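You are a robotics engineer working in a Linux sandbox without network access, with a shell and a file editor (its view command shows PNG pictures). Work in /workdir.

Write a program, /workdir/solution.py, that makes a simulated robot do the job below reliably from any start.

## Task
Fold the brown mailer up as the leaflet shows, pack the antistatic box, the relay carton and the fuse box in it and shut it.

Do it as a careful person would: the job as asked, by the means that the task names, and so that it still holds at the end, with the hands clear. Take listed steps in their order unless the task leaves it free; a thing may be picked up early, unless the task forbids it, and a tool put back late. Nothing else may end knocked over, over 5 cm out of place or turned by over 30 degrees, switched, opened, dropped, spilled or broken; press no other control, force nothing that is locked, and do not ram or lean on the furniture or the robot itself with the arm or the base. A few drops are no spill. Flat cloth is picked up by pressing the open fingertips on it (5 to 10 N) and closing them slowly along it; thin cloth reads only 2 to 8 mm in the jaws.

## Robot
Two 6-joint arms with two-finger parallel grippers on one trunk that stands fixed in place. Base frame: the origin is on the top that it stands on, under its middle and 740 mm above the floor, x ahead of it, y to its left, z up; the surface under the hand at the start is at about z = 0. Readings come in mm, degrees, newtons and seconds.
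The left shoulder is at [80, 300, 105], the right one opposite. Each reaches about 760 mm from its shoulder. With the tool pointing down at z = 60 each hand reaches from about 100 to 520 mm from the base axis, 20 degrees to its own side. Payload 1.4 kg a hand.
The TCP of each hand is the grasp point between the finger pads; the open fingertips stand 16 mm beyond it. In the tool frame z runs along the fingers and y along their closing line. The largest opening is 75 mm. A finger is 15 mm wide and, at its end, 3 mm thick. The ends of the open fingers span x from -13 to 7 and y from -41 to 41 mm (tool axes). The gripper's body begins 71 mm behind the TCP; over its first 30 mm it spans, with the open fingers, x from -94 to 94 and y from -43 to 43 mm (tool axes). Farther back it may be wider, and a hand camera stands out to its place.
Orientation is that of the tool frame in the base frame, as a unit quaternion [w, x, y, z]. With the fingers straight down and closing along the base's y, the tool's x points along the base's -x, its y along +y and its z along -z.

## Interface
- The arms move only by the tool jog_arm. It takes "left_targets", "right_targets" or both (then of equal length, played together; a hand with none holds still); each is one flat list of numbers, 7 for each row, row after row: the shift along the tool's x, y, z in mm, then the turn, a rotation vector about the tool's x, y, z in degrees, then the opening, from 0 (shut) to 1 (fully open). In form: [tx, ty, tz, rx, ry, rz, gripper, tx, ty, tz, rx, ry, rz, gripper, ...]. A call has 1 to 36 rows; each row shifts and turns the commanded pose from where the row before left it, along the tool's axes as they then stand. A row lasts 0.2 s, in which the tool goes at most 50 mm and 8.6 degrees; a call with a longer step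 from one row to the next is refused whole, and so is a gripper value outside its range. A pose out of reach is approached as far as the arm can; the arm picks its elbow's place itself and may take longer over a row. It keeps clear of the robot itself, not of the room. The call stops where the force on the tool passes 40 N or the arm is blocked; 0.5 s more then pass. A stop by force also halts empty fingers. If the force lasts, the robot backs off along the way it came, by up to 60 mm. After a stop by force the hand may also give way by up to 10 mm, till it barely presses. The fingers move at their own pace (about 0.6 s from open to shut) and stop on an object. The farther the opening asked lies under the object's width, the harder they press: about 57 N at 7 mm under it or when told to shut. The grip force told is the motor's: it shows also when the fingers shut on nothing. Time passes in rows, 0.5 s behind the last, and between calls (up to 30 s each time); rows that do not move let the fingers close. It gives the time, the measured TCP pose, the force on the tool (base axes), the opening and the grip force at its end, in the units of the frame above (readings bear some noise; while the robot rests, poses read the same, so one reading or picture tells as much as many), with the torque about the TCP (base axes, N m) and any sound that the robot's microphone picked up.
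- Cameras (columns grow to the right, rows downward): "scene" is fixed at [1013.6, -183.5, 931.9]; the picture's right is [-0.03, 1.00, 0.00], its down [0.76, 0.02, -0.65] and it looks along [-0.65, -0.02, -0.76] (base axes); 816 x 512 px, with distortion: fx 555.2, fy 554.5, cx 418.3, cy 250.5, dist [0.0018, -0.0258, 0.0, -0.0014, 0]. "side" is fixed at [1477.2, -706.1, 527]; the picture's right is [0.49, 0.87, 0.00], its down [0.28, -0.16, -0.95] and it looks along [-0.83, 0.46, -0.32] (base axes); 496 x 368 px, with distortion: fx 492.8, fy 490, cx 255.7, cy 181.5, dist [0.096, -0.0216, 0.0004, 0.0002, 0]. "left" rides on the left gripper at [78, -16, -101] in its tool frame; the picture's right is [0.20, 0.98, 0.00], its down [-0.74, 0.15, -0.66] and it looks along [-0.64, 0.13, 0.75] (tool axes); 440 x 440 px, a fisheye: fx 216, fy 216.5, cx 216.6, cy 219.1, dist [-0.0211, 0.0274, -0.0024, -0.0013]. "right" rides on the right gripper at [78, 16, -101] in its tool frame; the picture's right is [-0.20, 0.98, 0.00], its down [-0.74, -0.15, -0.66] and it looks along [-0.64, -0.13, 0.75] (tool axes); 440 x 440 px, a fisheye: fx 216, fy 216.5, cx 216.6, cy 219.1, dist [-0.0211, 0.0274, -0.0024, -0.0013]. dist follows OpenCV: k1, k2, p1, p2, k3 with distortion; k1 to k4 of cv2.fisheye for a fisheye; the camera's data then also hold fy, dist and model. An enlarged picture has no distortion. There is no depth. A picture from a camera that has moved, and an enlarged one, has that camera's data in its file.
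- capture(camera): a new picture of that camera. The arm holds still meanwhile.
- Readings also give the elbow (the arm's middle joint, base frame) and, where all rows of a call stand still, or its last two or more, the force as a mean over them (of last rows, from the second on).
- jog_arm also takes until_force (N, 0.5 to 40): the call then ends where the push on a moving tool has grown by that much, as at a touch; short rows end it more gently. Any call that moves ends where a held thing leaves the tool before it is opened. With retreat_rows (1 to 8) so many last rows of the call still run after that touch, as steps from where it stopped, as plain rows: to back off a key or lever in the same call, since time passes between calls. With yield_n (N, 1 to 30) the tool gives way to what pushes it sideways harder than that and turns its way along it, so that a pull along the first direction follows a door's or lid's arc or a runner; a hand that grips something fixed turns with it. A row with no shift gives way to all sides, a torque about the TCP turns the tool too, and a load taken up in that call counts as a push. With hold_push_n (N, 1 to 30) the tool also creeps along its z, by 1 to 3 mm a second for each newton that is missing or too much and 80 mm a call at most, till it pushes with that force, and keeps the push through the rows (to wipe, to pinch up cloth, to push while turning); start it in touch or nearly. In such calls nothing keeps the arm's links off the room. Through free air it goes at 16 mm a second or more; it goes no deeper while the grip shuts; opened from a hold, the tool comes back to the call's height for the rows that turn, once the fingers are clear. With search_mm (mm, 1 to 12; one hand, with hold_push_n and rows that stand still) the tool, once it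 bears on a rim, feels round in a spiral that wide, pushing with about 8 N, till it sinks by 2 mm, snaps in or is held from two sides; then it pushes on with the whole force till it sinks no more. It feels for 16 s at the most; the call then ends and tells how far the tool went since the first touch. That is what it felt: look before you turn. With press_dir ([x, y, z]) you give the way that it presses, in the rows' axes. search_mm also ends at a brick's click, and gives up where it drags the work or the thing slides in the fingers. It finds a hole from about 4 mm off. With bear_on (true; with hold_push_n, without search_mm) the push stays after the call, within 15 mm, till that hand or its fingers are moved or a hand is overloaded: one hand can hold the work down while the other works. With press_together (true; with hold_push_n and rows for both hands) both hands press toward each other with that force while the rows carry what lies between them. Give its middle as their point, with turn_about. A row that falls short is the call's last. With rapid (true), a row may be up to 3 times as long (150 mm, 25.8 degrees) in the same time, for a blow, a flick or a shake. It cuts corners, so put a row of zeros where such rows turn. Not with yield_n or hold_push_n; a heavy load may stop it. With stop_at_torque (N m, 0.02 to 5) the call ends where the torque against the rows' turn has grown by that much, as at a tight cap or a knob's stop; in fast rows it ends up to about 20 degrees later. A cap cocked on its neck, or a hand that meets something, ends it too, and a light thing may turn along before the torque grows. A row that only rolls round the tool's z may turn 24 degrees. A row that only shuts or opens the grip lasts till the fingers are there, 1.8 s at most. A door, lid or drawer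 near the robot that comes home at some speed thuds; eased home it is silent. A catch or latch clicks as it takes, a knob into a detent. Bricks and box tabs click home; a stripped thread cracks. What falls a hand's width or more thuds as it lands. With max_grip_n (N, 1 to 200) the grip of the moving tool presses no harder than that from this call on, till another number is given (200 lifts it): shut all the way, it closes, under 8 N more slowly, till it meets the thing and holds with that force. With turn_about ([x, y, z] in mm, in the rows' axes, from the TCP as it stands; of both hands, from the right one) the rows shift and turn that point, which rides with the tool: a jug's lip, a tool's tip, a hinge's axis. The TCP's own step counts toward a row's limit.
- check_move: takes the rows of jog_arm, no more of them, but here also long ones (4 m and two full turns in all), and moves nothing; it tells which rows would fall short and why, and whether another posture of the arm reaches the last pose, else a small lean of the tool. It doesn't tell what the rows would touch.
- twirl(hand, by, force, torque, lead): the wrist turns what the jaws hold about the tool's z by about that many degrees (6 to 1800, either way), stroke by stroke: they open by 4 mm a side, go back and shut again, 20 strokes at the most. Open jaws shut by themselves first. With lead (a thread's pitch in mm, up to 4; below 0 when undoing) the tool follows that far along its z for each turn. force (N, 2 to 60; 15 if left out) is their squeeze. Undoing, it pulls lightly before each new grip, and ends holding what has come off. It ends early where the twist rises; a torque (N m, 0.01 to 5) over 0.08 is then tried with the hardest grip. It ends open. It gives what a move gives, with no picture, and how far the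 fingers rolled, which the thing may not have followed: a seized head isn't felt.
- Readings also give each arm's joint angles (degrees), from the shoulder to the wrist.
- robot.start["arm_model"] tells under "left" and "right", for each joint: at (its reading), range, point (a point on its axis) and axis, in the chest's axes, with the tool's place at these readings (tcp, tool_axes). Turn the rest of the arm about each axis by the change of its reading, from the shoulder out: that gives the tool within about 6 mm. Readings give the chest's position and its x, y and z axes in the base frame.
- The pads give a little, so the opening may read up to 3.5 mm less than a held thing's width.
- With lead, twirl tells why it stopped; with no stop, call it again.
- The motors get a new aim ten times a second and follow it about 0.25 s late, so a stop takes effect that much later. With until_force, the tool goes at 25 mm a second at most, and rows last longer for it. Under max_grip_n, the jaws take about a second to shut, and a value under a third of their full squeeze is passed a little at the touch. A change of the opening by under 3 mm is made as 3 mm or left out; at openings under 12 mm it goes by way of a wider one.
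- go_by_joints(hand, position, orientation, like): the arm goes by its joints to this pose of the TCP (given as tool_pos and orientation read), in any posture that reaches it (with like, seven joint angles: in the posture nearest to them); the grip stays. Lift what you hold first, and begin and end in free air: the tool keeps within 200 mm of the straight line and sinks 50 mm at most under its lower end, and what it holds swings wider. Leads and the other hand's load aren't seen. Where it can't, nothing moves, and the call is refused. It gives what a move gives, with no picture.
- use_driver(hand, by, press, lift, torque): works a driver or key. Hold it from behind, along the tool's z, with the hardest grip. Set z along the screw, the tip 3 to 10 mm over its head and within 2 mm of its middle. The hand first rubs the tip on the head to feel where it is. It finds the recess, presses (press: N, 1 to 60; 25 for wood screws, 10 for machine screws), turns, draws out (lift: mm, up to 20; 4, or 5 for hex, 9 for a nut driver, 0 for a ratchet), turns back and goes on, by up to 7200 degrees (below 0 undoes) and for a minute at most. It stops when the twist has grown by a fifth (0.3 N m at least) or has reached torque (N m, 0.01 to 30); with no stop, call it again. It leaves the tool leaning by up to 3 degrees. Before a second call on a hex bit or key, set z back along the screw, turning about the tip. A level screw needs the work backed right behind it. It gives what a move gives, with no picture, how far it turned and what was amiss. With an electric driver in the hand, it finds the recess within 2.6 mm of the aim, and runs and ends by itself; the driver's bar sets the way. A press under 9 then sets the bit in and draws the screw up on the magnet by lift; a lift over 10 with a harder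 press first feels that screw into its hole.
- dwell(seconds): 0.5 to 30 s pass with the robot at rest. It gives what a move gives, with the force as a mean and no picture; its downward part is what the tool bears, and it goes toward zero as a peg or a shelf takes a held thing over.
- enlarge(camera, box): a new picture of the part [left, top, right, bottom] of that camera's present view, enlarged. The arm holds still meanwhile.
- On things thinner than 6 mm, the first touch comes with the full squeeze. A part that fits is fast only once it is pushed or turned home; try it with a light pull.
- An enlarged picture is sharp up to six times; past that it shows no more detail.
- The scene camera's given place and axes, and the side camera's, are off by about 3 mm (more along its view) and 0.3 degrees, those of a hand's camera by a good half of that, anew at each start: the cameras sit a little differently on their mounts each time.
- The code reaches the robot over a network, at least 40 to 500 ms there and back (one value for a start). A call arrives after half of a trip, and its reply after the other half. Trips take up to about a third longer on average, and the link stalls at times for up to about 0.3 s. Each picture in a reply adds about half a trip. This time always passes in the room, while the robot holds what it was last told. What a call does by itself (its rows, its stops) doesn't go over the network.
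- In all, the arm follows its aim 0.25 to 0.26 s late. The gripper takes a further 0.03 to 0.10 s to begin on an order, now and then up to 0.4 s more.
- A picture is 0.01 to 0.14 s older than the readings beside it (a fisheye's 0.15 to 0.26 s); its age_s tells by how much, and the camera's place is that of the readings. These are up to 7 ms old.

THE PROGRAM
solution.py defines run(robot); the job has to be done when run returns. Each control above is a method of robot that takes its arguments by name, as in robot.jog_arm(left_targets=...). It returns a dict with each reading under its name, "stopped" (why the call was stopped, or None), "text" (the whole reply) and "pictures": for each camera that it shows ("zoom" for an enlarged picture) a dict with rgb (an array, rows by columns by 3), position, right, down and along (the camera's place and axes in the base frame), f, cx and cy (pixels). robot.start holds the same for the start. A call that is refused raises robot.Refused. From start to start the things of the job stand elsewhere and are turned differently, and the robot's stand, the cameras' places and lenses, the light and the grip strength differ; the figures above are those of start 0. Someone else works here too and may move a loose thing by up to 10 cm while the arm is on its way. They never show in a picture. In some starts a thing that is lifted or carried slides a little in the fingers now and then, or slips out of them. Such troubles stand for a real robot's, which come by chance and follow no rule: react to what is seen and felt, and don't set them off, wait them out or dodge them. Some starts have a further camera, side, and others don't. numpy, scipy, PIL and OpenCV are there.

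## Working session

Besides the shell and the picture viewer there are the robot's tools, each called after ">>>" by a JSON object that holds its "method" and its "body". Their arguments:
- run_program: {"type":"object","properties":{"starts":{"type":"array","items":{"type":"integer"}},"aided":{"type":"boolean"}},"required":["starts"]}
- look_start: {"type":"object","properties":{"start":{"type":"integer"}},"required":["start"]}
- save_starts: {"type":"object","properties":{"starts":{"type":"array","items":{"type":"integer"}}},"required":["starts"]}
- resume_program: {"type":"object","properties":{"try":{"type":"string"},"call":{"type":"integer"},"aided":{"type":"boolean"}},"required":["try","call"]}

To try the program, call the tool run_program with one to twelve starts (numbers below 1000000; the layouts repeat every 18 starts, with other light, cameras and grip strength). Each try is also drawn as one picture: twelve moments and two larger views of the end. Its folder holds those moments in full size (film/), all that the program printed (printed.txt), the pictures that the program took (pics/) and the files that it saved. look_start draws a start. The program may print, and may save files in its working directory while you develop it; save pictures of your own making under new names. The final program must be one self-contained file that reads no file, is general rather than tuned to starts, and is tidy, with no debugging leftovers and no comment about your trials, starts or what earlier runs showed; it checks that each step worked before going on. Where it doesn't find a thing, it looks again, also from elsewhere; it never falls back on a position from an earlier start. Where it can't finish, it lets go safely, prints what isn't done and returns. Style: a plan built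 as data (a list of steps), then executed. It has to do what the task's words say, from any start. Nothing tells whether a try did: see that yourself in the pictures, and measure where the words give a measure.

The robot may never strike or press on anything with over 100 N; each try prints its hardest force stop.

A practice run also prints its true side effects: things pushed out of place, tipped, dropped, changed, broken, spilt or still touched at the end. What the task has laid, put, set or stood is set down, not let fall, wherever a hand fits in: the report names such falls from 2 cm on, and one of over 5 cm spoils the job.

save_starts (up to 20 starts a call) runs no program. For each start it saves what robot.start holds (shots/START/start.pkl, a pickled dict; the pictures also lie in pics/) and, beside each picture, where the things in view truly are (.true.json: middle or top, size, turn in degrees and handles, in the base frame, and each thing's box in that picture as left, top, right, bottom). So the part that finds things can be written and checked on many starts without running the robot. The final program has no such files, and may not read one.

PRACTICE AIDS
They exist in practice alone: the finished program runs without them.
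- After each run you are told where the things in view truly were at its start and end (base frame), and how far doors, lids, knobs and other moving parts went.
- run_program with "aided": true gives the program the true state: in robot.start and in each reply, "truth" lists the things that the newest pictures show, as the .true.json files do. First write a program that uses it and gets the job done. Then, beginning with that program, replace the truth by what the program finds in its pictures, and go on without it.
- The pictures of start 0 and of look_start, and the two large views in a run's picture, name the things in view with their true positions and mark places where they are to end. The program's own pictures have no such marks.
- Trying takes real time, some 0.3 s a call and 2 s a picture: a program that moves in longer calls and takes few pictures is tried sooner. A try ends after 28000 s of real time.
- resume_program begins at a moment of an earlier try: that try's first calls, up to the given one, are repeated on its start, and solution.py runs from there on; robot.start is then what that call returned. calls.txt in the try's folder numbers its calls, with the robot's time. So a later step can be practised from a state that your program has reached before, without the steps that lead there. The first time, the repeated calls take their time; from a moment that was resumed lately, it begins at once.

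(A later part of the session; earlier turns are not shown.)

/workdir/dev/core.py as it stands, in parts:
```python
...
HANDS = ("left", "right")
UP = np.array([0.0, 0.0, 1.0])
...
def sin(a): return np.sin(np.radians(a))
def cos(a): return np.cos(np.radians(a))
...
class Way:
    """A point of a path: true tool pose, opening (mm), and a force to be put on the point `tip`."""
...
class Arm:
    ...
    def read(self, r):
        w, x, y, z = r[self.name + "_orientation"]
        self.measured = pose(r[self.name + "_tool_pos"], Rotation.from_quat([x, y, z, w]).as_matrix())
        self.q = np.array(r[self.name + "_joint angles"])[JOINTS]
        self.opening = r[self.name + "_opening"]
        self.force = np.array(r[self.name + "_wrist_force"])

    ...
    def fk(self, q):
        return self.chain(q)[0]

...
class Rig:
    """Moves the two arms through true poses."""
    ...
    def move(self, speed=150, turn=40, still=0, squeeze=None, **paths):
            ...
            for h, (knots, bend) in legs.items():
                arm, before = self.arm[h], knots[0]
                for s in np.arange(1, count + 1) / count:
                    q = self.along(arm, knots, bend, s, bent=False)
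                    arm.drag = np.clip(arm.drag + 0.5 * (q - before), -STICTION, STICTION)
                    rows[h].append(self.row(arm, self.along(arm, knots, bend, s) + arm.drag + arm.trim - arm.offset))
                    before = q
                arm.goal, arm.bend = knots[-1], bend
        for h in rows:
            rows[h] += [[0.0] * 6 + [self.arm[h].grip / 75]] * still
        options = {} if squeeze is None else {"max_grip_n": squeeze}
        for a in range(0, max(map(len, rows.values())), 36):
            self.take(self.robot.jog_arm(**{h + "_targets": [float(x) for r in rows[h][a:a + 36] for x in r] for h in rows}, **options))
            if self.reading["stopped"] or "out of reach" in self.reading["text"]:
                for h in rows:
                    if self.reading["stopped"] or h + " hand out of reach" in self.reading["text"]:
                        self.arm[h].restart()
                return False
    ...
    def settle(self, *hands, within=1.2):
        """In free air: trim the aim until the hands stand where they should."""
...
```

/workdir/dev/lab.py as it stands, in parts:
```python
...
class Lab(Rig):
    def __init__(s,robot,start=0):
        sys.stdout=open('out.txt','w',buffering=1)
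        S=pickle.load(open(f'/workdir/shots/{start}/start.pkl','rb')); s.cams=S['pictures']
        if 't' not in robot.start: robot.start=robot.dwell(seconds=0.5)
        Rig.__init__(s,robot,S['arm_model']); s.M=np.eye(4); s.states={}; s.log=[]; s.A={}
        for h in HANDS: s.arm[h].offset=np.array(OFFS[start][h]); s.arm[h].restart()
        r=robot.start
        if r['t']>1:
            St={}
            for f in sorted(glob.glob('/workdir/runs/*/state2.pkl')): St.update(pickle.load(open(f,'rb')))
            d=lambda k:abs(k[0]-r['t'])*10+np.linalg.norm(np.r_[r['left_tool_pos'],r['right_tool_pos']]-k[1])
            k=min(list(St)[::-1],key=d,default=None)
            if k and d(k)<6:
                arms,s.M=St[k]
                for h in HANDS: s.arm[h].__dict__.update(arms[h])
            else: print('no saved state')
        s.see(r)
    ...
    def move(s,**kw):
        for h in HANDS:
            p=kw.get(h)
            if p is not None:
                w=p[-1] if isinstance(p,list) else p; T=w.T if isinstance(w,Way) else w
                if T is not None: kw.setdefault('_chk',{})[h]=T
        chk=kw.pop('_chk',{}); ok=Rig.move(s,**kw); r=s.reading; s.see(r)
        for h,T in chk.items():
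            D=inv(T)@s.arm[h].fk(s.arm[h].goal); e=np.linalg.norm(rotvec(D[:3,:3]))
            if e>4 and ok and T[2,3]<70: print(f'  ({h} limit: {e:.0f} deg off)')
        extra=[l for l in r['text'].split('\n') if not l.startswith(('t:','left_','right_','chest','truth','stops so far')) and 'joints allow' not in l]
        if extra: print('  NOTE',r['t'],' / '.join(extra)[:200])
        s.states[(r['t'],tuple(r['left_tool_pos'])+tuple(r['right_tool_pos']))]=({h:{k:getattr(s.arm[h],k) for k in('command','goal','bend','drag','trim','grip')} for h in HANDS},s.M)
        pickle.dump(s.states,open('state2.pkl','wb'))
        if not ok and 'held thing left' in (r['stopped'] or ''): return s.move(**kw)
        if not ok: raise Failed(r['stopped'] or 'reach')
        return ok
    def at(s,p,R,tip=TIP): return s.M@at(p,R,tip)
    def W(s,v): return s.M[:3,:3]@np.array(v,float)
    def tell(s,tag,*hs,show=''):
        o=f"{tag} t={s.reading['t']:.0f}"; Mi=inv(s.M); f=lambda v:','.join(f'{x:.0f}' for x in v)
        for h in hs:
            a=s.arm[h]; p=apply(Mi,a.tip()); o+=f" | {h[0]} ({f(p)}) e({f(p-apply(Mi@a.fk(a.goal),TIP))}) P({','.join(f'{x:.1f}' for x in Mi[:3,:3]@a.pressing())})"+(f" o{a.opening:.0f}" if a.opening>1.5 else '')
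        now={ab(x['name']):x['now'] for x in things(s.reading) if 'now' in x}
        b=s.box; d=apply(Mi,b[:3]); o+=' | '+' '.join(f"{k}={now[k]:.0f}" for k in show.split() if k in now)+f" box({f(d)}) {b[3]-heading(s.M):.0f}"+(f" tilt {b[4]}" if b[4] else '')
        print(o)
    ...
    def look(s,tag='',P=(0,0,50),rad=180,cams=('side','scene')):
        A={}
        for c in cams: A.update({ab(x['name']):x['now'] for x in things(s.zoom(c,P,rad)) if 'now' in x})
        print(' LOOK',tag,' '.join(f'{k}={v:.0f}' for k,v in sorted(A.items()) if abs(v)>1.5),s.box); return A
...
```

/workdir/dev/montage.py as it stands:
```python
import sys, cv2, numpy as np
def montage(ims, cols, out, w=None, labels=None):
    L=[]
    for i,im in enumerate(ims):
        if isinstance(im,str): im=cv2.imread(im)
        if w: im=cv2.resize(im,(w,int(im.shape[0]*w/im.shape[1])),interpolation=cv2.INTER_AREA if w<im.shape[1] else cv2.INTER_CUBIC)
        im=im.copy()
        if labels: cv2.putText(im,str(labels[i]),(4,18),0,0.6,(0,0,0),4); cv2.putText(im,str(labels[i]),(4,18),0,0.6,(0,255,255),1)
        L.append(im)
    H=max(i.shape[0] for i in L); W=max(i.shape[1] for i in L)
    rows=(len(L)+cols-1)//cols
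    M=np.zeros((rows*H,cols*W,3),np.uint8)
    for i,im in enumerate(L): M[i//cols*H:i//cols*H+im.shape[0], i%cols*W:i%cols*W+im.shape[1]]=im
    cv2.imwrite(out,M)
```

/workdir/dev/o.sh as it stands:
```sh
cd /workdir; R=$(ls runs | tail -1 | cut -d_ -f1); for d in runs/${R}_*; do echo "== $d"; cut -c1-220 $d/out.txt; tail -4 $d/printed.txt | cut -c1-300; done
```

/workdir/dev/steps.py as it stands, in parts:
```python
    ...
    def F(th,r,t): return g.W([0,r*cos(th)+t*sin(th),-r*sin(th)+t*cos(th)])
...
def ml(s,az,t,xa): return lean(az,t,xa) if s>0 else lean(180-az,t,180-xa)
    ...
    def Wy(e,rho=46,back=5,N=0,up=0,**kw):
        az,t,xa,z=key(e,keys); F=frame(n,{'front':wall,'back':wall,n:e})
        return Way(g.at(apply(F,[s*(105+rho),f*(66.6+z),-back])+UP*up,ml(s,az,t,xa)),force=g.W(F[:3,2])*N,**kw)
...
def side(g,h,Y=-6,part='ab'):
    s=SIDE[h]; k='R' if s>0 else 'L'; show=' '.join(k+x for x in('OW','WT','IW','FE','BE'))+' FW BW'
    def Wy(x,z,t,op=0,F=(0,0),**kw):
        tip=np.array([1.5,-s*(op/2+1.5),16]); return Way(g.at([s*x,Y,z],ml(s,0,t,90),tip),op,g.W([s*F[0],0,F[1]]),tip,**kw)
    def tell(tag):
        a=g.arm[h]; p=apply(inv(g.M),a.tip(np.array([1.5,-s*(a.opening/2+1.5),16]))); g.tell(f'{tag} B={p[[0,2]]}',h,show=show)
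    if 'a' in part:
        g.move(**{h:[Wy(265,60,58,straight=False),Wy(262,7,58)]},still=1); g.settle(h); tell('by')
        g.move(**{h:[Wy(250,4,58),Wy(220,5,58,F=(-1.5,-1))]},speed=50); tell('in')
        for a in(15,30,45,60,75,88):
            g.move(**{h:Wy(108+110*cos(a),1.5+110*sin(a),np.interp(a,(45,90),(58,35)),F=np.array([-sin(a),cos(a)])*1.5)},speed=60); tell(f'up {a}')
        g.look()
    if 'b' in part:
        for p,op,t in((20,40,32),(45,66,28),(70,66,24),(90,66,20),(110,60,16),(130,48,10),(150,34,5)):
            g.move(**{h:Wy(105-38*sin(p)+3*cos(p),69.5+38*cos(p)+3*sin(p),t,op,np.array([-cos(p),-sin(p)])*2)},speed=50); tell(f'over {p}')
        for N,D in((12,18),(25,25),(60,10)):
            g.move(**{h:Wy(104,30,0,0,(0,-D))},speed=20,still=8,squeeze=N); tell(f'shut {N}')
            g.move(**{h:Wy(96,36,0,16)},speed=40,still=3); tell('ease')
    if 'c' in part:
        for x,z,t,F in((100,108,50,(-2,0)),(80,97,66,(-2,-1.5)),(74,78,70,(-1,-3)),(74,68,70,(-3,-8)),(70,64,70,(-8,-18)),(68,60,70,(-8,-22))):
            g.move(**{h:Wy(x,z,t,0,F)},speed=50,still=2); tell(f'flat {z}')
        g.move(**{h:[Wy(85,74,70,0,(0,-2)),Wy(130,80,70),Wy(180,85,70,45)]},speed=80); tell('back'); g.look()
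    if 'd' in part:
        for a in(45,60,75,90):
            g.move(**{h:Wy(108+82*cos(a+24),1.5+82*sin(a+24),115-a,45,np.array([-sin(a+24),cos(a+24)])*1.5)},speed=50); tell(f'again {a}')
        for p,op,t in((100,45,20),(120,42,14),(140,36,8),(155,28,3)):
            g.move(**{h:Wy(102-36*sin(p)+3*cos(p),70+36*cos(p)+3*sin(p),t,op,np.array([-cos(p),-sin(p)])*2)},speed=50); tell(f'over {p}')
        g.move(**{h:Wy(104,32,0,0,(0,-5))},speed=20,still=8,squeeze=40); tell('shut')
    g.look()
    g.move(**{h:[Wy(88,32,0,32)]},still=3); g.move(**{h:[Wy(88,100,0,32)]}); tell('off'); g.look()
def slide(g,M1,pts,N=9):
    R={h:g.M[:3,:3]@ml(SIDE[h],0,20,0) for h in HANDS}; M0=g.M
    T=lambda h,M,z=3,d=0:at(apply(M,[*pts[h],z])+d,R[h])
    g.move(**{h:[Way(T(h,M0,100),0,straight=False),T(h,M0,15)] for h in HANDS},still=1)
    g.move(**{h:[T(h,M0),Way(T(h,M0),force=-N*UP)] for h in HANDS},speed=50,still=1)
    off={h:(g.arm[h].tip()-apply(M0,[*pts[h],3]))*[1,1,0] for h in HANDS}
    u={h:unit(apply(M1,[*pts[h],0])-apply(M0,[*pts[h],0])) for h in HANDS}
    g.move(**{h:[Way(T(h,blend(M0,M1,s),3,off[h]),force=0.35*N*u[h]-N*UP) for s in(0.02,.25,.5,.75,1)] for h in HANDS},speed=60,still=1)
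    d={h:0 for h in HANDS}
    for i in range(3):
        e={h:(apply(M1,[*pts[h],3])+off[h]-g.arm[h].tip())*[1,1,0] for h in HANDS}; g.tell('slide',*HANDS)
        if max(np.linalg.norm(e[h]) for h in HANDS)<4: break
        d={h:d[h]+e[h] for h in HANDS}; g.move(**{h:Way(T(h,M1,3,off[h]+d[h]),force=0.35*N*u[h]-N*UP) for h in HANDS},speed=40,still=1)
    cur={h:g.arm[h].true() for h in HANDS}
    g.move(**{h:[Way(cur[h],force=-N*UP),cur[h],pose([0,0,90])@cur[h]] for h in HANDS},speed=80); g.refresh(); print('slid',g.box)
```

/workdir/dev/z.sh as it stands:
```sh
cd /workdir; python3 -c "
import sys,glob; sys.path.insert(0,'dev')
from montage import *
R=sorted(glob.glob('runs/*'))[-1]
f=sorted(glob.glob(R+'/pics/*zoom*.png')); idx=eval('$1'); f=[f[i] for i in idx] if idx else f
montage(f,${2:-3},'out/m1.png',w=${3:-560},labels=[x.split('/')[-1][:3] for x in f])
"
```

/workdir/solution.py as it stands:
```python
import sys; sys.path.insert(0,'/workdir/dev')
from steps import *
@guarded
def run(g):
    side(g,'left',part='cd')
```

>>> {"method": "resume_program", "body": {"try": "026_start0", "call": 207, "aided": true}}

```text
start 0: the program ran to its end; ended at 338 s after 24 calls; force stops 0; side effects: spares mailer is still touched; spares mailer right inner is still touched; picture: runs/031_start0/film.png
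truly, at the start (base frame, mm): brown mailer middle [294.0, -70.0, 2.0], turned 100.0 degrees; antistatic box middle [561.0, -452.0, 9.0], turned -44.0 degrees; brown mailer inside top [290.0, -71.0, 3.0], turned 100.0 degrees; relay carton middle [516.0, -112.0, 9.0], turned 39.0 degrees; fuse box middle [452.0, -293.0, 9.0], turned -65.0 degrees; brown mailer left inner wall middle [331.0, -283.0, 2.0], turned to 0.0 degrees (shut 90.0, open 0.0); brown mailer left wall top middle [325.0, -247.0, 2.0], turned to 0.0 degrees (shut 90.0, open 0.0); brown mailer left front ear middle [415.0, -186.0, 2.0], turned to -0.0 degrees (shut 90.0, open 0.0); brown mailer left outer wall middle [318.0, -210.0, 2.0], turned to 0.0 degrees (shut 90.0, open 0.0); brown mailer left back ear middle [219.0, -220.0, 2.0], turned to 0.0 degrees (shut 90.0, open 0.0); brown mailer right inner wall middle [257.0, 144.0, 2.0], turned to 0.0 degrees (shut 90.0, open 0.0); brown mailer right front ear middle [368.0, 80.0, 2.0], turned to -0.0 degrees (shut 90.0, open 0.0); brown mailer right wall top middle [263.0, 107.0, 2.0], turned to 0.0 degrees (shut 90.0, open 0.0); brown mailer front wall middle [393.0, -53.0, 2.0], turned to 0.0 degrees (shut 90.0, open 0.0); brown mailer right outer wall middle [269.0, 71.0, 2.0], turned to 0.0 degrees (shut 90.0, open 0.0); brown mailer left lid wing middle [117.0, -225.0, 2.0], turned to 0.0 degrees (shut 90.0, open 0.0)
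truly, at the end (base frame, mm): brown mailer middle [358.0, -36.0, 2.0], turned 90.0 degrees; antistatic box middle [561.0, -452.0, 9.0], turned -44.0 degrees; brown mailer inside top [354.0, -36.0, 3.0], turned 90.0 degrees; relay carton middle [574.0, -108.0, 9.0], turned 40.0 degrees; fuse box middle [503.0, -290.0, 9.0], turned -81.0 degrees; brown mailer right inner wall middle [358.0, 75.0, 85.0], turned to 43.6 degrees (shut 90.0, open 0.0); brown mailer right wall top middle [358.0, 104.0, 64.0], turned to 43.5 degrees (shut 90.0, open 0.0); brown mailer left outer wall middle [358.0, -179.0, 2.0], turned to 0.1 degrees (shut 90.0, open 0.0); brown mailer right front ear middle [399.0, 72.0, 38.0], turned to 84.1 degrees (shut 90.0, open 0.0); brown mailer back wall middle [291.0, -36.0, 36.0], turned to 88.6 degrees (shut 90.0, open 0.0); brown mailer right outer wall middle [358.0, 88.0, 31.0], turned to 61.1 degrees (shut 90.0, open 0.0); brown mailer right lid wing middle [275.0, 86.0, 134.0], turned to 5.3 degrees (shut 90.0, open 0.0); brown mailer right back ear middle [321.0, 70.0, 35.0], turned to 87.1 degrees (shut 90.0, open 0.0); brown mailer front wall middle [429.0, -36.0, 35.0], turned to 83.0 degrees (shut 90.0, open 0.0); brown mailer left back ear middle [272.0, -165.0, 34.0], turned to -36.9 degrees (shut 90.0, open 0.0); brown mailer left front ear middle [448.0, -164.0, 32.0], turned to -40.6 degrees (shut 90.0, open 0.0)
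truly, parts that move: brown mailer left inner wall turns from 90 (shut) to 0 (open) degrees: 0 at the start, 0 to 0 on the way, 0 at the end; brown mailer left wall top turns from 90 (shut) to 0 (open) degrees: 0 at the start, 0 to 0.3 on the way, 0.3 at the end; brown mailer left front ear turns from 90 (shut) to 0 (open) degrees: -0 at the start, -40.6 to -0 on the way, -40.6 at the end; brown mailer left outer wall turns from 90 (shut) to 0 (open) degrees: 0 at the start, 0 to 0.1 on the way, 0.1 at the end; brown mailer left back ear turns from 90 (shut) to 0 (open) degrees: 0 at the start, -36.9 to 0 on the way, -36.9 at the end; brown mailer right inner wall turns from 90 (shut) to 0 (open) degrees: 0 at the start, 0 to 78.9 on the way, 43.6 at the end; brown mailer right front ear turns from 90 (shut) to 0 (open) degrees: -0 at the start, -0 to 96.7 on the way, 84.1 at the end; brown mailer right wall top turns from 90 (shut) to 0 (open) degrees: 0 at the start, 0 to 72.7 on the way, 43.5 at the end
```

```bash
cd /workdir; sh dev/o.sh | tail -20
```

```text
flat 108 B=[ 94.7 114.9] t=309 | l (96,-9,114) e(-5,-3,7) P(0.3,0.3,-0.6) | ROW=80 RWT=11 RIW=29 RFE=88 RBE=88 FW=83 BW=82 box(0,-1,2) 0
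flat 97 B=[ 76.2 104.3] t=311 | l (77,-7,103) e(-4,-1,7) P(0.2,0.0,-2.1) | ROW=90 RWT=12 RIW=31 RFE=90 RBE=90 FW=83 BW=82 box(0,-1,2) 0
flat 78 B=[71.6 84.2] t=313 | l (72,-6,83) e(-2,0,6) P(0.5,-0.2,-3.8) | ROW=90 RWT=20 RIW=52 RFE=90 RBE=90 FW=83 BW=82 box(0,-1,2) 0
flat 68 B=[70.9 69.1] t=315 | l (71,-6,68) e(-3,0,1) P(-0.3,-0.2,-7.3) | ROW=90 RWT=19 RIW=79 RFE=90 RBE=90 FW=83 BW=82 box(0,-1,2) 0
flat 64 B=[64.3 64.4] t=317 | l (65,-5,63) e(-6,1,0) P(-3.2,-0.3,-16.3) | ROW=91 RWT=57 RIW=44 RFE=97 RBE=96 FW=83 BW=82 box(0,-1,2) 0
flat 60 B=[63.6 61.3] t=318 | l (64,-5,60) e(-4,1,1) P(-5.2,-0.9,-20.3) | ROW=91 RWT=70 RIW=41 RFE=94 RBE=94 FW=83 BW=82 box(0,-1,2) 0
back B=[180.2  87.8] t=322 | l (188,-8,65) e(-0,-2,3) P(0.2,-0.7,-0.4) o44 | ROW=30 RWT=36 RIW=41 RFE=73 RBE=72 FW=83 BW=82 box(0,-1,2) 0
 LOOK  BW=82 FW=83 LBE=-37 LFE=-41 RBE=72 RFE=73 RIW=41 ROW=30 RWT=36 (358.0, -36.0, 2.0, 90.0, 0)
again 45 B=[140.8  95.3] t=324 | l (148,-8,73) e(2,-2,17) P(-5.6,-1.3,-3.7) o44 | ROW=44 RWT=42 RIW=41 RFE=79 RBE=79 FW=83 BW=82 box(0,-1,2) 0
again 60 B=[114.  102.5] t=325 | l (126,-8,82) e(-4,-2,19) P(-3.0,-0.6,-4.6) o44 | ROW=60 RWT=42 RIW=41 RFE=84 RBE=83 FW=83 BW=82 box(0,-1,2) 0
again 75 B=[ 89.  100.8] t=326 | l (106,-8,84) e(-7,-2,17) P(-1.6,-0.3,-4.7) o44 | ROW=73 RWT=42 RIW=41 RFE=86 RBE=86 FW=83 BW=82 box(0,-1,2) 0
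again 90 B=[66.1 93.3] t=327 | l (87,-8,82) e(-9,-2,16) P(-1.5,-0.4,-5.1) o44 | ROW=86 RWT=42 RIW=41 RFE=89 RBE=89 FW=83 BW=82 box(0,-1,2) 0
over 100 B=[62.2 88. ] t=328 | l (84,-8,79) e(-4,-2,21) P(-1.6,-0.2,-9.1) o44 | ROW=87 RWT=47 RIW=41 RFE=89 RBE=89 FW=83 BW=82 box(0,-1,2) 0
over 120 B=[64.4 81.9] t=330 | l (86,-8,76) e(-6,-2,26) P(-1.5,-0.3,-11.8) o41 | ROW=86 RWT=54 RIW=41 RFE=89 RBE=89 FW=83 BW=82 box(0,-1,2) 0
over 140 B=[90.4 69.2] t=331 | l (110,-8,67) e(14,-2,25) P(-3.2,0.3,-13.2) o35 | ROW=66 RWT=68 RIW=40 RFE=85 RBE=85 FW=83 BW=82 box(0,-1,2) 0
over 155 B=[95.5 67.7] t=332 | l (112,-8,67) e(12,-2,29) P(-1.7,0.4,-14.1) o29 | ROW=68 RWT=60 RIW=50 RFE=85 RBE=86 FW=83 BW=82 box(0,-1,2) 0
shut B=[113.7  66.7] t=335 | l (115,-8,67) e(10,-2,35) P(-3.0,0.3,-20.4) | ROW=73 RWT=73 RIW=34 RFE=86 RBE=91 FW=83 BW=83 box(0,-1,2) 0
 LOOK  BW=83 FW=83 LBE=-37 LFE=-41 RBE=91 RFE=86 RIW=34 RLW=5 ROW=73 RWT=73 (358.0, -36.0, 2.0, 90.0, 0)
off B=[87.1 98.9] t=338 | l (105,-6,99) e(-1,-0,-1) P(0.2,-0.4,0.3) o32 | ROW=61 RWT=44 RIW=44 RFE=84 RBE=87 FW=83 BW=89 box(0,-1,2) 0
 LOOK  BW=89 FW=83 LBE=-37 LFE=-41 RBE=87 RFE=84 RIW=44 RLW=5 ROW=61 RWT=44 (358.0, -36.0, 2.0, 90.0, 0)
```

```bash
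cd /workdir; python3 - <<'E'
s=open('dev/core.py').read()
s=s.replace('''                for h in rows:
                    if self.reading["stopped"] or h + " hand out of reach" in self.reading["text"]:''','''                for h in HANDS:
                    if self.reading["stopped"] or h + " hand out of reach" in self.reading["text"]:''')
open('dev/core.py','w').write(s)
s=open('dev/lab.py').read()
s=s.replace("        chk=kw.pop('_chk',{}); ok=","        was={h:(a.goal,a.bend) for h,a in s.arm.items()}\n        chk=kw.pop('_chk',{}); ok=")
s=s.replace("return s.move(**kw)\n","""
            for h in HANDS:
                if h not in kw and np.abs(was[h][1]).max()>0.5: Rig.move(s,**{h:Way(s.arm[h].fk(was[h][0]),force=-20*UP)})
            return s.move(**kw)
""")
open('dev/lab.py','w').write(s)
s=open('dev/steps.py').read()
a=s.index("    if 'a' in part:"); b=s.index("def slide(")
new='''    if 'a' in part:
        g.move(**{h:[Wy(265,60,58,straight=False),Wy(262,7,58)]},still=1); g.settle(h); tell('by')
        g.move(**{h:[Wy(250,4,58),Wy(220,5,58,F=(-1.5,-1))]},speed=50); tell('in')
    if 'b' in part:
        for a,r in((15,106),(30,98),(45,92),(60,88),(75,86),(90,86)):
            g.move(**{h:Wy(108+r*cos(a),1.5+r*sin(a),np.interp(a,(45,90),(58,35)),0 if a<70 else 30,F=np.array([-sin(a),cos(a)])*1.5)},speed=60); tell(f'up {a}')
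        for p,r,op,t in((20,21,50,33),(45,27,60,30),(70,33,62,26),(95,39,62,22),(115,43,60,16),(135,46,50,10),(152,46,36,5)):
            N=130/r; g.move(**{h:Wy(108-r*sin(p),69.5+r*cos(p),t,op,N*(np.array([-cos(p),-sin(p)])+0.8*np.array([-sin(p),cos(p)])))},speed=50); tell(f'over {p}')
        g.move(**{h:Wy(104,24,0,0,(0,-10))},speed=20,still=8,squeeze=15); tell('shut')
    g.look()
    g.move(**{h:[Wy(88,26,0,32)]},still=3); g.move(**{h:[Wy(88,100,0,32)]}); tell('off'); g.look()
'''
open('dev/steps.py','w').write(s[:a]+new+s[b:])
E
sed -i "s/part='cd'/part='b'/" solution.py
```

```text
(no output)
```

>>> {"method": "resume_program", "body": {"try": "026_start0", "call": 201, "aided": true}}

```text
start 0: the program ran to its end; ended at 321 s after 20 calls; force stops 0; side effects: spares mailer is still touched; picture: runs/032_start0/film.png
truly, at the start (base frame, mm): brown mailer middle [294.0, -70.0, 2.0], turned 100.0 degrees; antistatic box middle [561.0, -452.0, 9.0], turned -44.0 degrees; brown mailer inside top [290.0, -71.0, 3.0], turned 100.0 degrees; relay carton middle [516.0, -112.0, 9.0], turned 39.0 degrees; fuse box middle [452.0, -293.0, 9.0], turned -65.0 degrees; brown mailer left inner wall middle [331.0, -283.0, 2.0], turned to 0.0 degrees (shut 90.0, open 0.0); brown mailer left wall top middle [325.0, -247.0, 2.0], turned to 0.0 degrees (shut 90.0, open 0.0); brown mailer left front ear middle [415.0, -186.0, 2.0], turned to -0.0 degrees (shut 90.0, open 0.0); brown mailer left outer wall middle [318.0, -210.0, 2.0], turned to 0.0 degrees (shut 90.0, open 0.0); brown mailer left back ear middle [219.0, -220.0, 2.0], turned to 0.0 degrees (shut 90.0, open 0.0); brown mailer right inner wall middle [257.0, 144.0, 2.0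], turned to 0.0 degrees (shut 90.0, open 0.0); brown mailer right front ear middle [368.0, 80.0, 2.0], turned to -0.0 degrees (shut 90.0, open 0.0); brown mailer right wall top middle [263.0, 107.0, 2.0], turned to 0.0 degrees (shut 90.0, open 0.0); brown mailer front wall middle [393.0, -53.0, 2.0], turned to 0.0 degrees (shut 90.0, open 0.0); brown mailer right outer wall middle [269.0, 71.0, 2.0], turned to 0.0 degrees (shut 90.0, open 0.0); brown mailer left lid wing middle [117.0, -225.0, 2.0], turned to 0.0 degrees (shut 90.0, open 0.0)
truly, at the end (base frame, mm): brown mailer middle [358.0, -36.0, 2.0], turned 90.0 degrees; antistatic box middle [561.0, -452.0, 9.0], turned -44.0 degrees; brown mailer inside top [354.0, -36.0, 3.0], turned 90.0 degrees; relay carton middle [574.0, -108.0, 9.0], turned 40.0 degrees; fuse box middle [503.0, -290.0, 9.0], turned -81.0 degrees; brown mailer right inner wall middle [358.0, 91.0, 79.0], turned to 74.4 degrees (shut 90.0, open 0.0); brown mailer right wall top middle [358.0, 118.0, 56.0], turned to 21.4 degrees (shut 90.0, open 0.0); brown mailer left outer wall middle [358.0, -179.0, 2.0], turned to 0.1 degrees (shut 90.0, open 0.0); brown mailer right front ear middle [398.0, 72.0, 37.0], turned to 82.7 degrees (shut 90.0, open 0.0); brown mailer back wall middle [288.0, -36.0, 36.0], turned to 84.9 degrees (shut 90.0, open 0.0); brown mailer right back ear middle [318.0, 72.0, 37.0], turned to 82.7 degrees (shut 90.0, open 0.0); brown mailer right outer wall middle [358.0, 94.0, 27.0], turned to 49.0 degrees (shut 90.0, open 0.0); brown mailer front wall middle [427.0, -36.0, 35.0], turned to 84.9 degrees (shut 90.0, open 0.0); brown mailer right lid wing middle [267.0, 86.0, 133.0], turned to 5.4 degrees (shut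 90.0, open 0.0); brown mailer left back ear middle [270.0, -165.0, 33.0], turned to -36.9 degrees (shut 90.0, open 0.0); brown mailer left front ear middle [447.0, -164.0, 32.0], turned to -40.6 degrees (shut 90.0, open 0.0)
truly, parts that move: brown mailer left inner wall turns from 90 (shut) to 0 (open) degrees: 0 at the start, 0 to 13.4 on the way, 13.4 at the end; brown mailer left wall top turns from 90 (shut) to 0 (open) degrees: 0 at the start, 0 to 0.3 on the way, 0.3 at the end; brown mailer left front ear turns from 90 (shut) to 0 (open) degrees: -0 at the start, -40.8 to -0 on the way, -40.6 at the end; brown mailer left outer wall turns from 90 (shut) to 0 (open) degrees: 0 at the start, 0 to 0.1 on the way, 0.1 at the end; brown mailer left back ear turns from 90 (shut) to 0 (open) degrees: 0 at the start, -36.9 to 0 on the way, -36.9 at the end; brown mailer right inner wall turns from 90 (shut) to 0 (open) degrees: 0 at the start, 0 to 135.7 on the way, 74.4 at the end; brown mailer right front ear turns from 90 (shut) to 0 (open) degrees: -0 at the start, -40.8 to 136.4 on the way, 82.7 at the end; brown mailer right wall top turns from 90 (shut) to 0 (open) degrees: 0 at the start, 0 to 47 on the way, 21.4 at the end
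```

```bash
cd /workdir; sh dev/o.sh | tail -22
```

```text
== runs/032_start0
up 15 B=[208.7  32.6] t=302 | l (209,-6,31) e(-2,0,4) P(0.6,-0.5,1.0) | ROW=11 RWT=6 RIW=23 RFE=69 RBE=71 FW=83 BW=82 box(0,-1,2) 0
up 30 B=[193.2  54.3] t=303 | l (194,-6,53) e(0,-0,4) P(-1.0,-0.4,0.3) | ROW=21 RWT=10 RIW=29 RFE=69 RBE=71 FW=83 BW=82 box(0,-1,2) 0
up 45 B=[174.9  68.3] t=304 | l (176,-7,67) e(2,-1,2) P(-2.1,-0.5,0.2) | ROW=31 RWT=15 RIW=34 RFE=73 RBE=72 FW=83 BW=82 box(0,-1,2) 0
up 60 B=[150.   86.5] t=306 | l (151,-8,85) e(-2,-2,9) P(-1.2,0.0,-1.3) | ROW=49 RWT=15 RIW=34 RFE=81 RBE=80 FW=83 BW=82 box(0,-1,2) 0
up 75 B=[126.  95.] t=307 | l (138,-8,83) e(-5,-2,10) P(-0.7,-0.0,-1.9) o30 | ROW=69 RWT=10 RIW=26 RFE=86 RBE=85 FW=83 BW=82 box(0,-1,2) 0
up 90 B=[103.4  95.9] t=308 | l (117,-7,86) e(-5,-1,8) P(-0.8,-0.0,-1.6) o30 | ROW=83 RWT=10 RIW=25 RFE=88 RBE=88 FW=83 BW=82 box(0,-1,2) 0
over 20 B=[ 76.8 113.2] t=309 | l (97,-6,96) e(-26,-0,22) P(-2.0,-0.5,-0.2) o50 | ROW=90 RWT=9 RIW=25 RFE=90 RBE=90 FW=83 BW=82 box(0,-1,2) 0
over 45 B=[ 65.9 108.7] t=310 | l (91,-6,90) e(-25,0,17) P(-0.2,-0.5,-2.3) o60 | ROW=90 RWT=14 RIW=33 RFE=90 RBE=90 FW=83 BW=82 box(0,-1,2) 0
over 70 B=[57. 95.] t=311 | l (85,-6,78) e(-21,-0,12) P(0.6,-0.7,-3.5) o63 | ROW=90 RWT=17 RIW=47 RFE=90 RBE=90 FW=83 BW=82 box(0,-1,2) 0
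over 95 B=[59.2 68.1] t=312 | l (89,-6,55) e(-10,0,1) P(0.8,-0.6,-2.3) o63 | ROW=84 RWT=17 RIW=83 RFE=89 RBE=88 FW=83 BW=82 box(0,-1,2) 0
over 115 B=[64.9 51.9] t=313 | l (95,-5,43) e(-5,1,0) P(0.5,-0.2,-3.4) o59 | ROW=83 RWT=16 RIW=105 RFE=88 RBE=88 FW=83 BW=82 box(0,-1,2) 0
over 135 B=[70.2 38.3] t=314 | l (96,-7,33) e(-6,-1,1) P(2.0,-0.4,-3.4) o50 | ROW=87 RWT=14 RIW=121 RFE=89 RBE=89 FW=84 BW=84 box(0,-1,2) 0
over 152 B=[80.9 27.6] t=315 | l (101,-6,26) e(-5,0,-1) P(2.4,-0.4,-2.5) o37 | ROW=90 RWT=16 RIW=136 RFE=90 RBE=90 FW=85 BW=85 box(0,-1,2) 0
shut B=[93.6 18.8] t=318 | l (102,-6,19) e(-3,-0,-5) P(0.7,-0.2,-7.8) o14 | ROW=90 RWT=46 RIW=126 RFE=90 RBE=90 FW=85 BW=85 box(0,-1,2) 0
 LOOK  BW=85 FW=85 LBE=-37 LFE=-41 RBE=90 RFE=90 RIW=125 ROW=90 RWT=47 (358.0, -36.0, 2.0, 90.0, 0)
off B=[85.3 98.1] t=321 | l (103,-4,98) e(-3,2,-2) P(0.7,-0.6,1.1) o32 | ROW=49 RWT=21 RIW=74 RFE=83 RBE=83 FW=85 BW=85 box(0,-1,2) 0
 LOOK  BW=85 FW=85 LBE=-37 LFE=-41 RBE=83 RFE=83 RIW=74 RLW=5 ROW=49 RWT=21 (358.0, -36.0, 2.0, 90.0, 0)
```

```bash
cd /workdir; python3 - <<'E'
s=open('dev/steps.py').read()
a=s.index("        for a,r in((15,106)"); b=s.index("        g.move(**{h:Wy(104,24")
new='''        for a,r in((15,106),(30,98),(45,90),(60,82),(75,78),(90,78)):
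            g.move(**{h:Wy(108+r*cos(a),1.5+r*sin(a),np.interp(a,(45,90),(58,35)),0 if a<70 else 30,F=np.array([-sin(a),cos(a)])*1.0)},speed=60); tell(f'up {a}')
        for p,r,op,t,N in((40,18,50,33,1),(65,24,60,30,2.5),(85,31,62,28,3),(105,38,62,24,3),(120,45,60,18,2.5),(135,52,52,10,2),(152,54,38,5,2)):
            g.move(**{h:Wy(108-r*sin(p),69.5+r*cos(p),t,op,N*(np.array([-cos(p),-sin(p)])))},speed=50); tell(f'over {p}')
'''
open('dev/steps.py','w').write(s[:a]+new+s[b:].replace("Wy(104,24,0,0,(0,-10))},speed=20,still=8,squeeze=15","Wy(104,20,0,0,(0,-10))},speed=20,still=8,squeeze=30"))
E
```

```text
(no output)
```

>>> {"method": "resume_program", "body": {"try": "026_start0", "call": 201, "aided": true}}

```text
start 0: the program ran to its end; ended at 323 s after 20 calls; force stops 0; side effects: spares mailer is still touched; picture: runs/033_start0/film.png
truly, at the start (base frame, mm): brown mailer middle [294.0, -70.0, 2.0], turned 100.0 degrees; antistatic box middle [561.0, -452.0, 9.0], turned -44.0 degrees; brown mailer inside top [290.0, -71.0, 3.0], turned 100.0 degrees; relay carton middle [516.0, -112.0, 9.0], turned 39.0 degrees; fuse box middle [452.0, -293.0, 9.0], turned -65.0 degrees; brown mailer left inner wall middle [331.0, -283.0, 2.0], turned to 0.0 degrees (shut 90.0, open 0.0); brown mailer left wall top middle [325.0, -247.0, 2.0], turned to 0.0 degrees (shut 90.0, open 0.0); brown mailer left front ear middle [415.0, -186.0, 2.0], turned to -0.0 degrees (shut 90.0, open 0.0); brown mailer left outer wall middle [318.0, -210.0, 2.0], turned to 0.0 degrees (shut 90.0, open 0.0); brown mailer left back ear middle [219.0, -220.0, 2.0], turned to 0.0 degrees (shut 90.0, open 0.0); brown mailer right inner wall middle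 [257.0, 144.0, 2.0], turned to 0.0 degrees (shut 90.0, open 0.0); brown mailer right front ear middle [368.0, 80.0, 2.0], turned to -0.0 degrees (shut 90.0, open 0.0); brown mailer right wall top middle [263.0, 107.0, 2.0], turned to 0.0 degrees (shut 90.0, open 0.0); brown mailer front wall middle [393.0, -53.0, 2.0], turned to 0.0 degrees (shut 90.0, open 0.0); brown mailer right outer wall middle [269.0, 71.0, 2.0], turned to 0.0 degrees (shut 90.0, open 0.0); brown mailer left lid wing middle [117.0, -225.0, 2.0], turned to 0.0 degrees (shut 90.0, open 0.0)
truly, at the end (base frame, mm): brown mailer middle [358.0, -36.0, 2.0], turned 90.0 degrees; antistatic box middle [561.0, -452.0, 9.0], turned -44.0 degrees; brown mailer inside top [354.0, -36.0, 3.0], turned 90.0 degrees; relay carton middle [574.0, -108.0, 9.0], turned 40.0 degrees; fuse box middle [503.0, -290.0, 9.0], turned -81.0 degrees; brown mailer right inner wall middle [358.0, 89.0, 79.0], turned to 50.1 degrees (shut 90.0, open 0.0); brown mailer right wall top middle [358.0, 117.0, 56.0], turned to 45.1 degrees (shut 90.0, open 0.0); brown mailer right front ear middle [398.0, 73.0, 37.0], turned to 81.8 degrees (shut 90.0, open 0.0); brown mailer left outer wall middle [358.0, -179.0, 2.0], turned to 0.1 degrees (shut 90.0, open 0.0); brown mailer right back ear middle [318.0, 73.0, 37.0], turned to 81.8 degrees (shut 90.0, open 0.0); brown mailer back wall middle [288.0, -36.0, 36.0], turned to 84.0 degrees (shut 90.0, open 0.0); brown mailer right outer wall middle [358.0, 95.0, 27.0], turned to 48.6 degrees (shut 90.0, open 0.0); brown mailer front wall middle [428.0, -36.0, 35.0], turned to 84.0 degrees (shut 90.0, open 0.0); brown mailer right lid wing middle [265.0, 86.0, 132.0], turned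 to 5.4 degrees (shut 90.0, open 0.0); brown mailer left back ear middle [270.0, -165.0, 32.0], turned to -36.9 degrees (shut 90.0, open 0.0); brown mailer left front ear middle [447.0, -164.0, 32.0], turned to -40.6 degrees (shut 90.0, open 0.0)
truly, parts that move: brown mailer left inner wall turns from 90 (shut) to 0 (open) degrees: 0 at the start, 0 to 0 on the way, 0 at the end; brown mailer left wall top turns from 90 (shut) to 0 (open) degrees: 0 at the start, 0 to 0.3 on the way, 0.3 at the end; brown mailer left front ear turns from 90 (shut) to 0 (open) degrees: -0 at the start, -40.7 to -0 on the way, -40.6 at the end; brown mailer left outer wall turns from 90 (shut) to 0 (open) degrees: 0 at the start, 0 to 0.1 on the way, 0.1 at the end; brown mailer left back ear turns from 90 (shut) to 0 (open) degrees: 0 at the start, -36.9 to 0 on the way, -36.9 at the end; brown mailer right inner wall turns from 90 (shut) to 0 (open) degrees: 0 at the start, 0 to 91.8 on the way, 50.1 at the end; brown mailer right front ear turns from 90 (shut) to 0 (open) degrees: -0 at the start, -0 to 89.9 on the way, 81.8 at the end; brown mailer right wall top turns from 90 (shut) to 0 (open) degrees: 0 at the start, 0 to 82.9 on the way, 45.1 at the end
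```

```bash
cd /workdir; sh dev/o.sh | tail -16
```

```text
up 30 B=[194.4  51.9] t=303 | l (195,-6,51) e(1,-0,1) P(-0.8,-0.4,0.3) | ROW=20 RWT=10 RIW=29 RFE=69 RBE=71 FW=83 BW=82 box(0,-1,2) 0
up 45 B=[174.7  63.1] t=304 | l (176,-8,62) e(3,-2,-2) P(-1.5,-0.7,0.6) | ROW=28 RWT=19 RIW=37 RFE=70 RBE=71 FW=82 BW=82 box(0,-1,2) 0
up 60 B=[149.5  77.7] t=306 | l (150,-8,76) e(1,-2,5) P(-1.9,-0.2,-1.1) | ROW=42 RWT=30 RIW=37 RFE=78 RBE=78 FW=83 BW=82 box(0,-1,2) 0
up 75 B=[124.7  88.1] t=306 | l (136,-8,76) e(-4,-2,11) P(-1.1,-0.1,-2.6) o30 | ROW=60 RWT=28 RIW=34 RFE=84 RBE=83 FW=83 BW=82 box(0,-1,2) 0
up 90 B=[102.9  90.9] t=308 | l (116,-8,81) e(-5,-2,11) P(-1.0,0.1,-2.7) o30 | ROW=74 RWT=27 RIW=33 RFE=87 RBE=86 FW=83 BW=82 box(0,-1,2) 0
over 40 B=[92.1 92.4] t=309 | l (114,-8,77) e(-5,-2,8) P(-0.7,-0.3,-3.0) o50 | ROW=83 RWT=23 RIW=29 RFE=88 RBE=88 FW=83 BW=82 box(0,-1,2) 0
over 65 B=[80.2 87.9] t=310 | l (107,-8,71) e(-6,-2,7) P(0.3,0.0,-3.7) o60 | ROW=89 RWT=26 RIW=32 RFE=89 RBE=89 FW=83 BW=82 box(0,-1,2) 0
over 85 B=[73.5 78.9] t=311 | l (102,-9,63) e(-3,-3,6) P(0.2,-0.1,-4.6) o63 | ROW=90 RWT=36 RIW=38 RFE=90 RBE=90 FW=83 BW=82 box(0,-1,2) 0
over 105 B=[70.9 64.6] t=312 | l (101,-8,51) e(0,-2,4) P(0.3,-0.2,-5.0) o63 | ROW=90 RWT=53 RIW=47 RFE=90 RBE=90 FW=83 BW=82 box(0,-1,2) 0
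over 120 B=[68.8 50.1] t=313 | l (99,-7,40) e(-0,-1,3) P(1.3,-0.2,-3.2) o60 | ROW=86 RWT=75 RIW=47 RFE=89 RBE=89 FW=83 BW=83 box(0,-1,2) 0
over 135 B=[69.7 37.4] t=314 | l (98,-7,32) e(-1,-1,4) P(1.6,0.0,-2.9) o54 | ROW=88 RWT=83 RIW=53 RFE=89 RBE=89 FW=84 BW=84 box(0,-1,2) 0
over 152 B=[80.  27.2] t=316 | l (101,-7,25) e(-2,-1,5) P(1.7,-0.3,-3.0) o38 | ROW=89 RWT=83 RIW=71 RFE=89 RBE=89 FW=84 BW=84 box(0,-1,2) 0
shut B=[89.3 17.3] t=320 | l (99,-7,17) e(-6,-1,-3) P(1.4,-0.5,-8.3) o17 | ROW=89 RWT=78 RIW=92 RFE=90 RBE=90 FW=84 BW=84 box(0,-1,2) 0
 LOOK  BW=84 FW=84 LBE=-37 LFE=-41 RBE=90 RFE=90 RIW=92 ROW=89 RWT=78 (358.0, -36.0, 2.0, 90.0, 0)
off B=[86.8 94.7] t=323 | l (104,-5,95) e(-1,1,-5) P(0.5,-0.9,2.4) o32 | ROW=49 RWT=45 RIW=50 RFE=82 RBE=82 FW=84 BW=84 box(0,-1,2) 0
 LOOK  BW=84 FW=84 LBE=-37 LFE=-41 RBE=82 RFE=82 RIW=50 RLW=5 ROW=49 RWT=45 (358.0, -36.0, 2.0, 90.0, 0)
```

```bash
cd /workdir; sh dev/z.sh "[0,1]" 2 800; tail -12 runs/033_start0/calls.txt; grep -i -n "click\|sound" runs/033_start0/*.txt | head
```

```text
210 310.8 s jog_arm
211 311.8 s jog_arm
212 313.1 s jog_arm
213 314.5 s jog_arm
214 315.8 s jog_arm
215 319.7 s jog_arm
216 319.8 s enlarge
217 320.0 s enlarge
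218 321.7 s jog_arm
219 322.9 s jog_arm
220 323.0 s enlarge
221 323.1 s enlarge
```

View /workdir/out/m1.png

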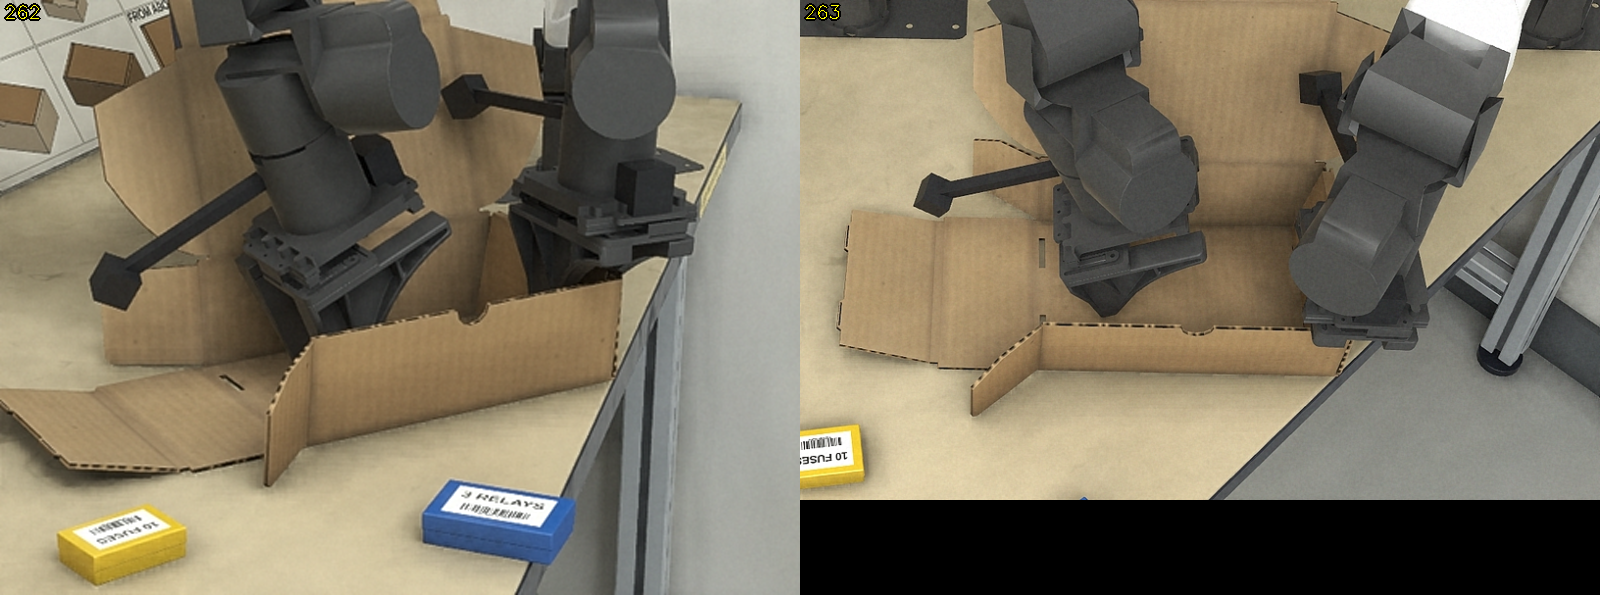

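```bash
cd /workdir; cat > solution.py <<'E'
import sys; sys.path.insert(0,'/workdir/dev')
from steps import *
@guarded
def run(g):
    h='left'; s=1; Y=-6; show='ROW RWT RIW RFE RBE FW BW'
    def Wy(x,z,t,op=0,F=(0,0),**kw):
        tip=np.array([1.5,-s*(op/2+1.5),16]); return Way(g.at([s*x,Y,z],ml(s,0,t,90),tip),op,g.W([s*F[0],0,F[1]]),tip,**kw)
    g.move(**{h:Wy(104,22,0,0,(0,-4))},speed=40,still=5,squeeze=200); g.tell('shut',h,show=show); print(g.reading['left_finger_force'],[k for k in g.reading])
    g.move(**{h:[Wy(88,26,0,32)]},still=3); g.tell('open',h,show=show); g.move(**{h:[Wy(88,100,0,32)]}); g.look()
E
```

```text
(no output)
```

>>> {"method": "resume_program", "body": {"try": "033_start0", "call": 214, "aided": true}}

```text
start 0: the program ran to its end; ended at 321 s after 5 calls; force stops 0; side effects: spares mailer is still touched; picture: runs/034_start0/film.png
truly, at the start (base frame, mm): brown mailer middle [294.0, -70.0, 2.0], turned 100.0 degrees; antistatic box middle [561.0, -452.0, 9.0], turned -44.0 degrees; brown mailer inside top [290.0, -71.0, 3.0], turned 100.0 degrees; relay carton middle [516.0, -112.0, 9.0], turned 39.0 degrees; fuse box middle [452.0, -293.0, 9.0], turned -65.0 degrees; brown mailer left inner wall middle [331.0, -283.0, 2.0], turned to 0.0 degrees (shut 90.0, open 0.0); brown mailer left wall top middle [325.0, -247.0, 2.0], turned to 0.0 degrees (shut 90.0, open 0.0); brown mailer left front ear middle [415.0, -186.0, 2.0], turned to -0.0 degrees (shut 90.0, open 0.0); brown mailer left outer wall middle [318.0, -210.0, 2.0], turned to 0.0 degrees (shut 90.0, open 0.0); brown mailer left back ear middle [219.0, -220.0, 2.0], turned to 0.0 degrees (shut 90.0, open 0.0); brown mailer right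 inner wall middle [257.0, 144.0, 2.0], turned to 0.0 degrees (shut 90.0, open 0.0); brown mailer right front ear middle [368.0, 80.0, 2.0], turned to -0.0 degrees (shut 90.0, open 0.0); brown mailer right wall top middle [263.0, 107.0, 2.0], turned to 0.0 degrees (shut 90.0, open 0.0); brown mailer front wall middle [393.0, -53.0, 2.0], turned to 0.0 degrees (shut 90.0, open 0.0); brown mailer right outer wall middle [269.0, 71.0, 2.0], turned to 0.0 degrees (shut 90.0, open 0.0); brown mailer left lid wing middle [117.0, -225.0, 2.0], turned to 0.0 degrees (shut 90.0, open 0.0)
truly, at the end (base frame, mm): brown mailer middle [358.0, -36.0, 2.0], turned 90.0 degrees; antistatic box middle [561.0, -452.0, 9.0], turned -44.0 degrees; brown mailer inside top [354.0, -36.0, 3.0], turned 90.0 degrees; relay carton middle [574.0, -108.0, 9.0], turned 40.0 degrees; fuse box middle [503.0, -290.0, 9.0], turned -81.0 degrees; brown mailer right inner wall middle [358.0, 87.0, 74.0], turned to 60.7 degrees (shut 90.0, open 0.0); brown mailer right wall top middle [358.0, 117.0, 56.0], turned to 44.1 degrees (shut 90.0, open 0.0); brown mailer left outer wall middle [358.0, -179.0, 2.0], turned to 0.5 degrees (shut 90.0, open 0.0); brown mailer right front ear middle [399.0, 73.0, 37.0], turned to 81.7 degrees (shut 90.0, open 0.0); brown mailer back wall middle [288.0, -36.0, 36.0], turned to 83.9 degrees (shut 90.0, open 0.0); brown mailer right back ear middle [318.0, 73.0, 37.0], turned to 81.7 degrees (shut 90.0, open 0.0); brown mailer right outer wall middle [358.0, 95.0, 27.0], turned to 48.4 degrees (shut 90.0, open 0.0); brown mailer front wall middle [428.0, -37.0, 35.0], turned to 84.0 degrees (shut 90.0, open 0.0); brown mailer right lid wing middle [265.0, 86.0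, 132.0], turned to 5.4 degrees (shut 90.0, open 0.0); brown mailer left back ear middle [270.0, -165.0, 32.0], turned to -36.9 degrees (shut 90.0, open 0.0); brown mailer left front ear middle [447.0, -164.0, 32.0], turned to -40.6 degrees (shut 90.0, open 0.0)
truly, parts that move: brown mailer left inner wall turns from 90 (shut) to 0 (open) degrees: 0 at the start, 0 to 0 on the way, 0 at the end; brown mailer left wall top turns from 90 (shut) to 0 (open) degrees: 0 at the start, 0 to 0.3 on the way, 0.2 at the end; brown mailer left front ear turns from 90 (shut) to 0 (open) degrees: -0 at the start, -40.7 to -0 on the way, -40.6 at the end; brown mailer left outer wall turns from 90 (shut) to 0 (open) degrees: 0 at the start, 0 to 0.6 on the way, 0.5 at the end; brown mailer left back ear turns from 90 (shut) to 0 (open) degrees: 0 at the start, -36.9 to 0 on the way, -36.9 at the end; brown mailer right inner wall turns from 90 (shut) to 0 (open) degrees: 0 at the start, 0 to 113.6 on the way, 60.7 at the end; brown mailer right front ear turns from 90 (shut) to 0 (open) degrees: -0 at the start, -0 to 89.9 on the way, 81.7 at the end; brown mailer right wall top turns from 90 (shut) to 0 (open) degrees: 0 at the start, 0 to 82.9 on the way, 44.1 at the end
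```

```bash
cd /workdir; sh dev/o.sh | tail -16
```

```text
== runs/034_start0
shut t=318 | l (104,-8,26) e(-2,-2,4) P(-0.0,0.2,-5.7) o8 | ROW=90 RWT=66 RIW=114 RFE=90 RBE=90 FW=84 BW=84 box(0,-1,2) 0
56.6 ['stopped', 'text', 't', 'left_tool_pos', 'left_orientation', 'left_wrist_force', 'left_mean force', 'left_torque', 'left_opening', 'left_finger_force', 'left_joint angles', 'left_elbow', 'right_tool_pos', 'right_or
open t=319 | l (101,-8,29) e(-5,-2,3) P(0.6,-0.1,-1.4) o33 | ROW=88 RWT=64 RIW=93 RFE=89 RBE=89 FW=84 BW=84 box(0,-1,2) 0
 LOOK  BW=84 FW=84 LBE=-37 LFE=-41 RBE=82 RFE=82 RIW=61 RLW=5 ROW=48 RWT=44 (358.0, -36.0, 2.0, 90.0, 0)
```

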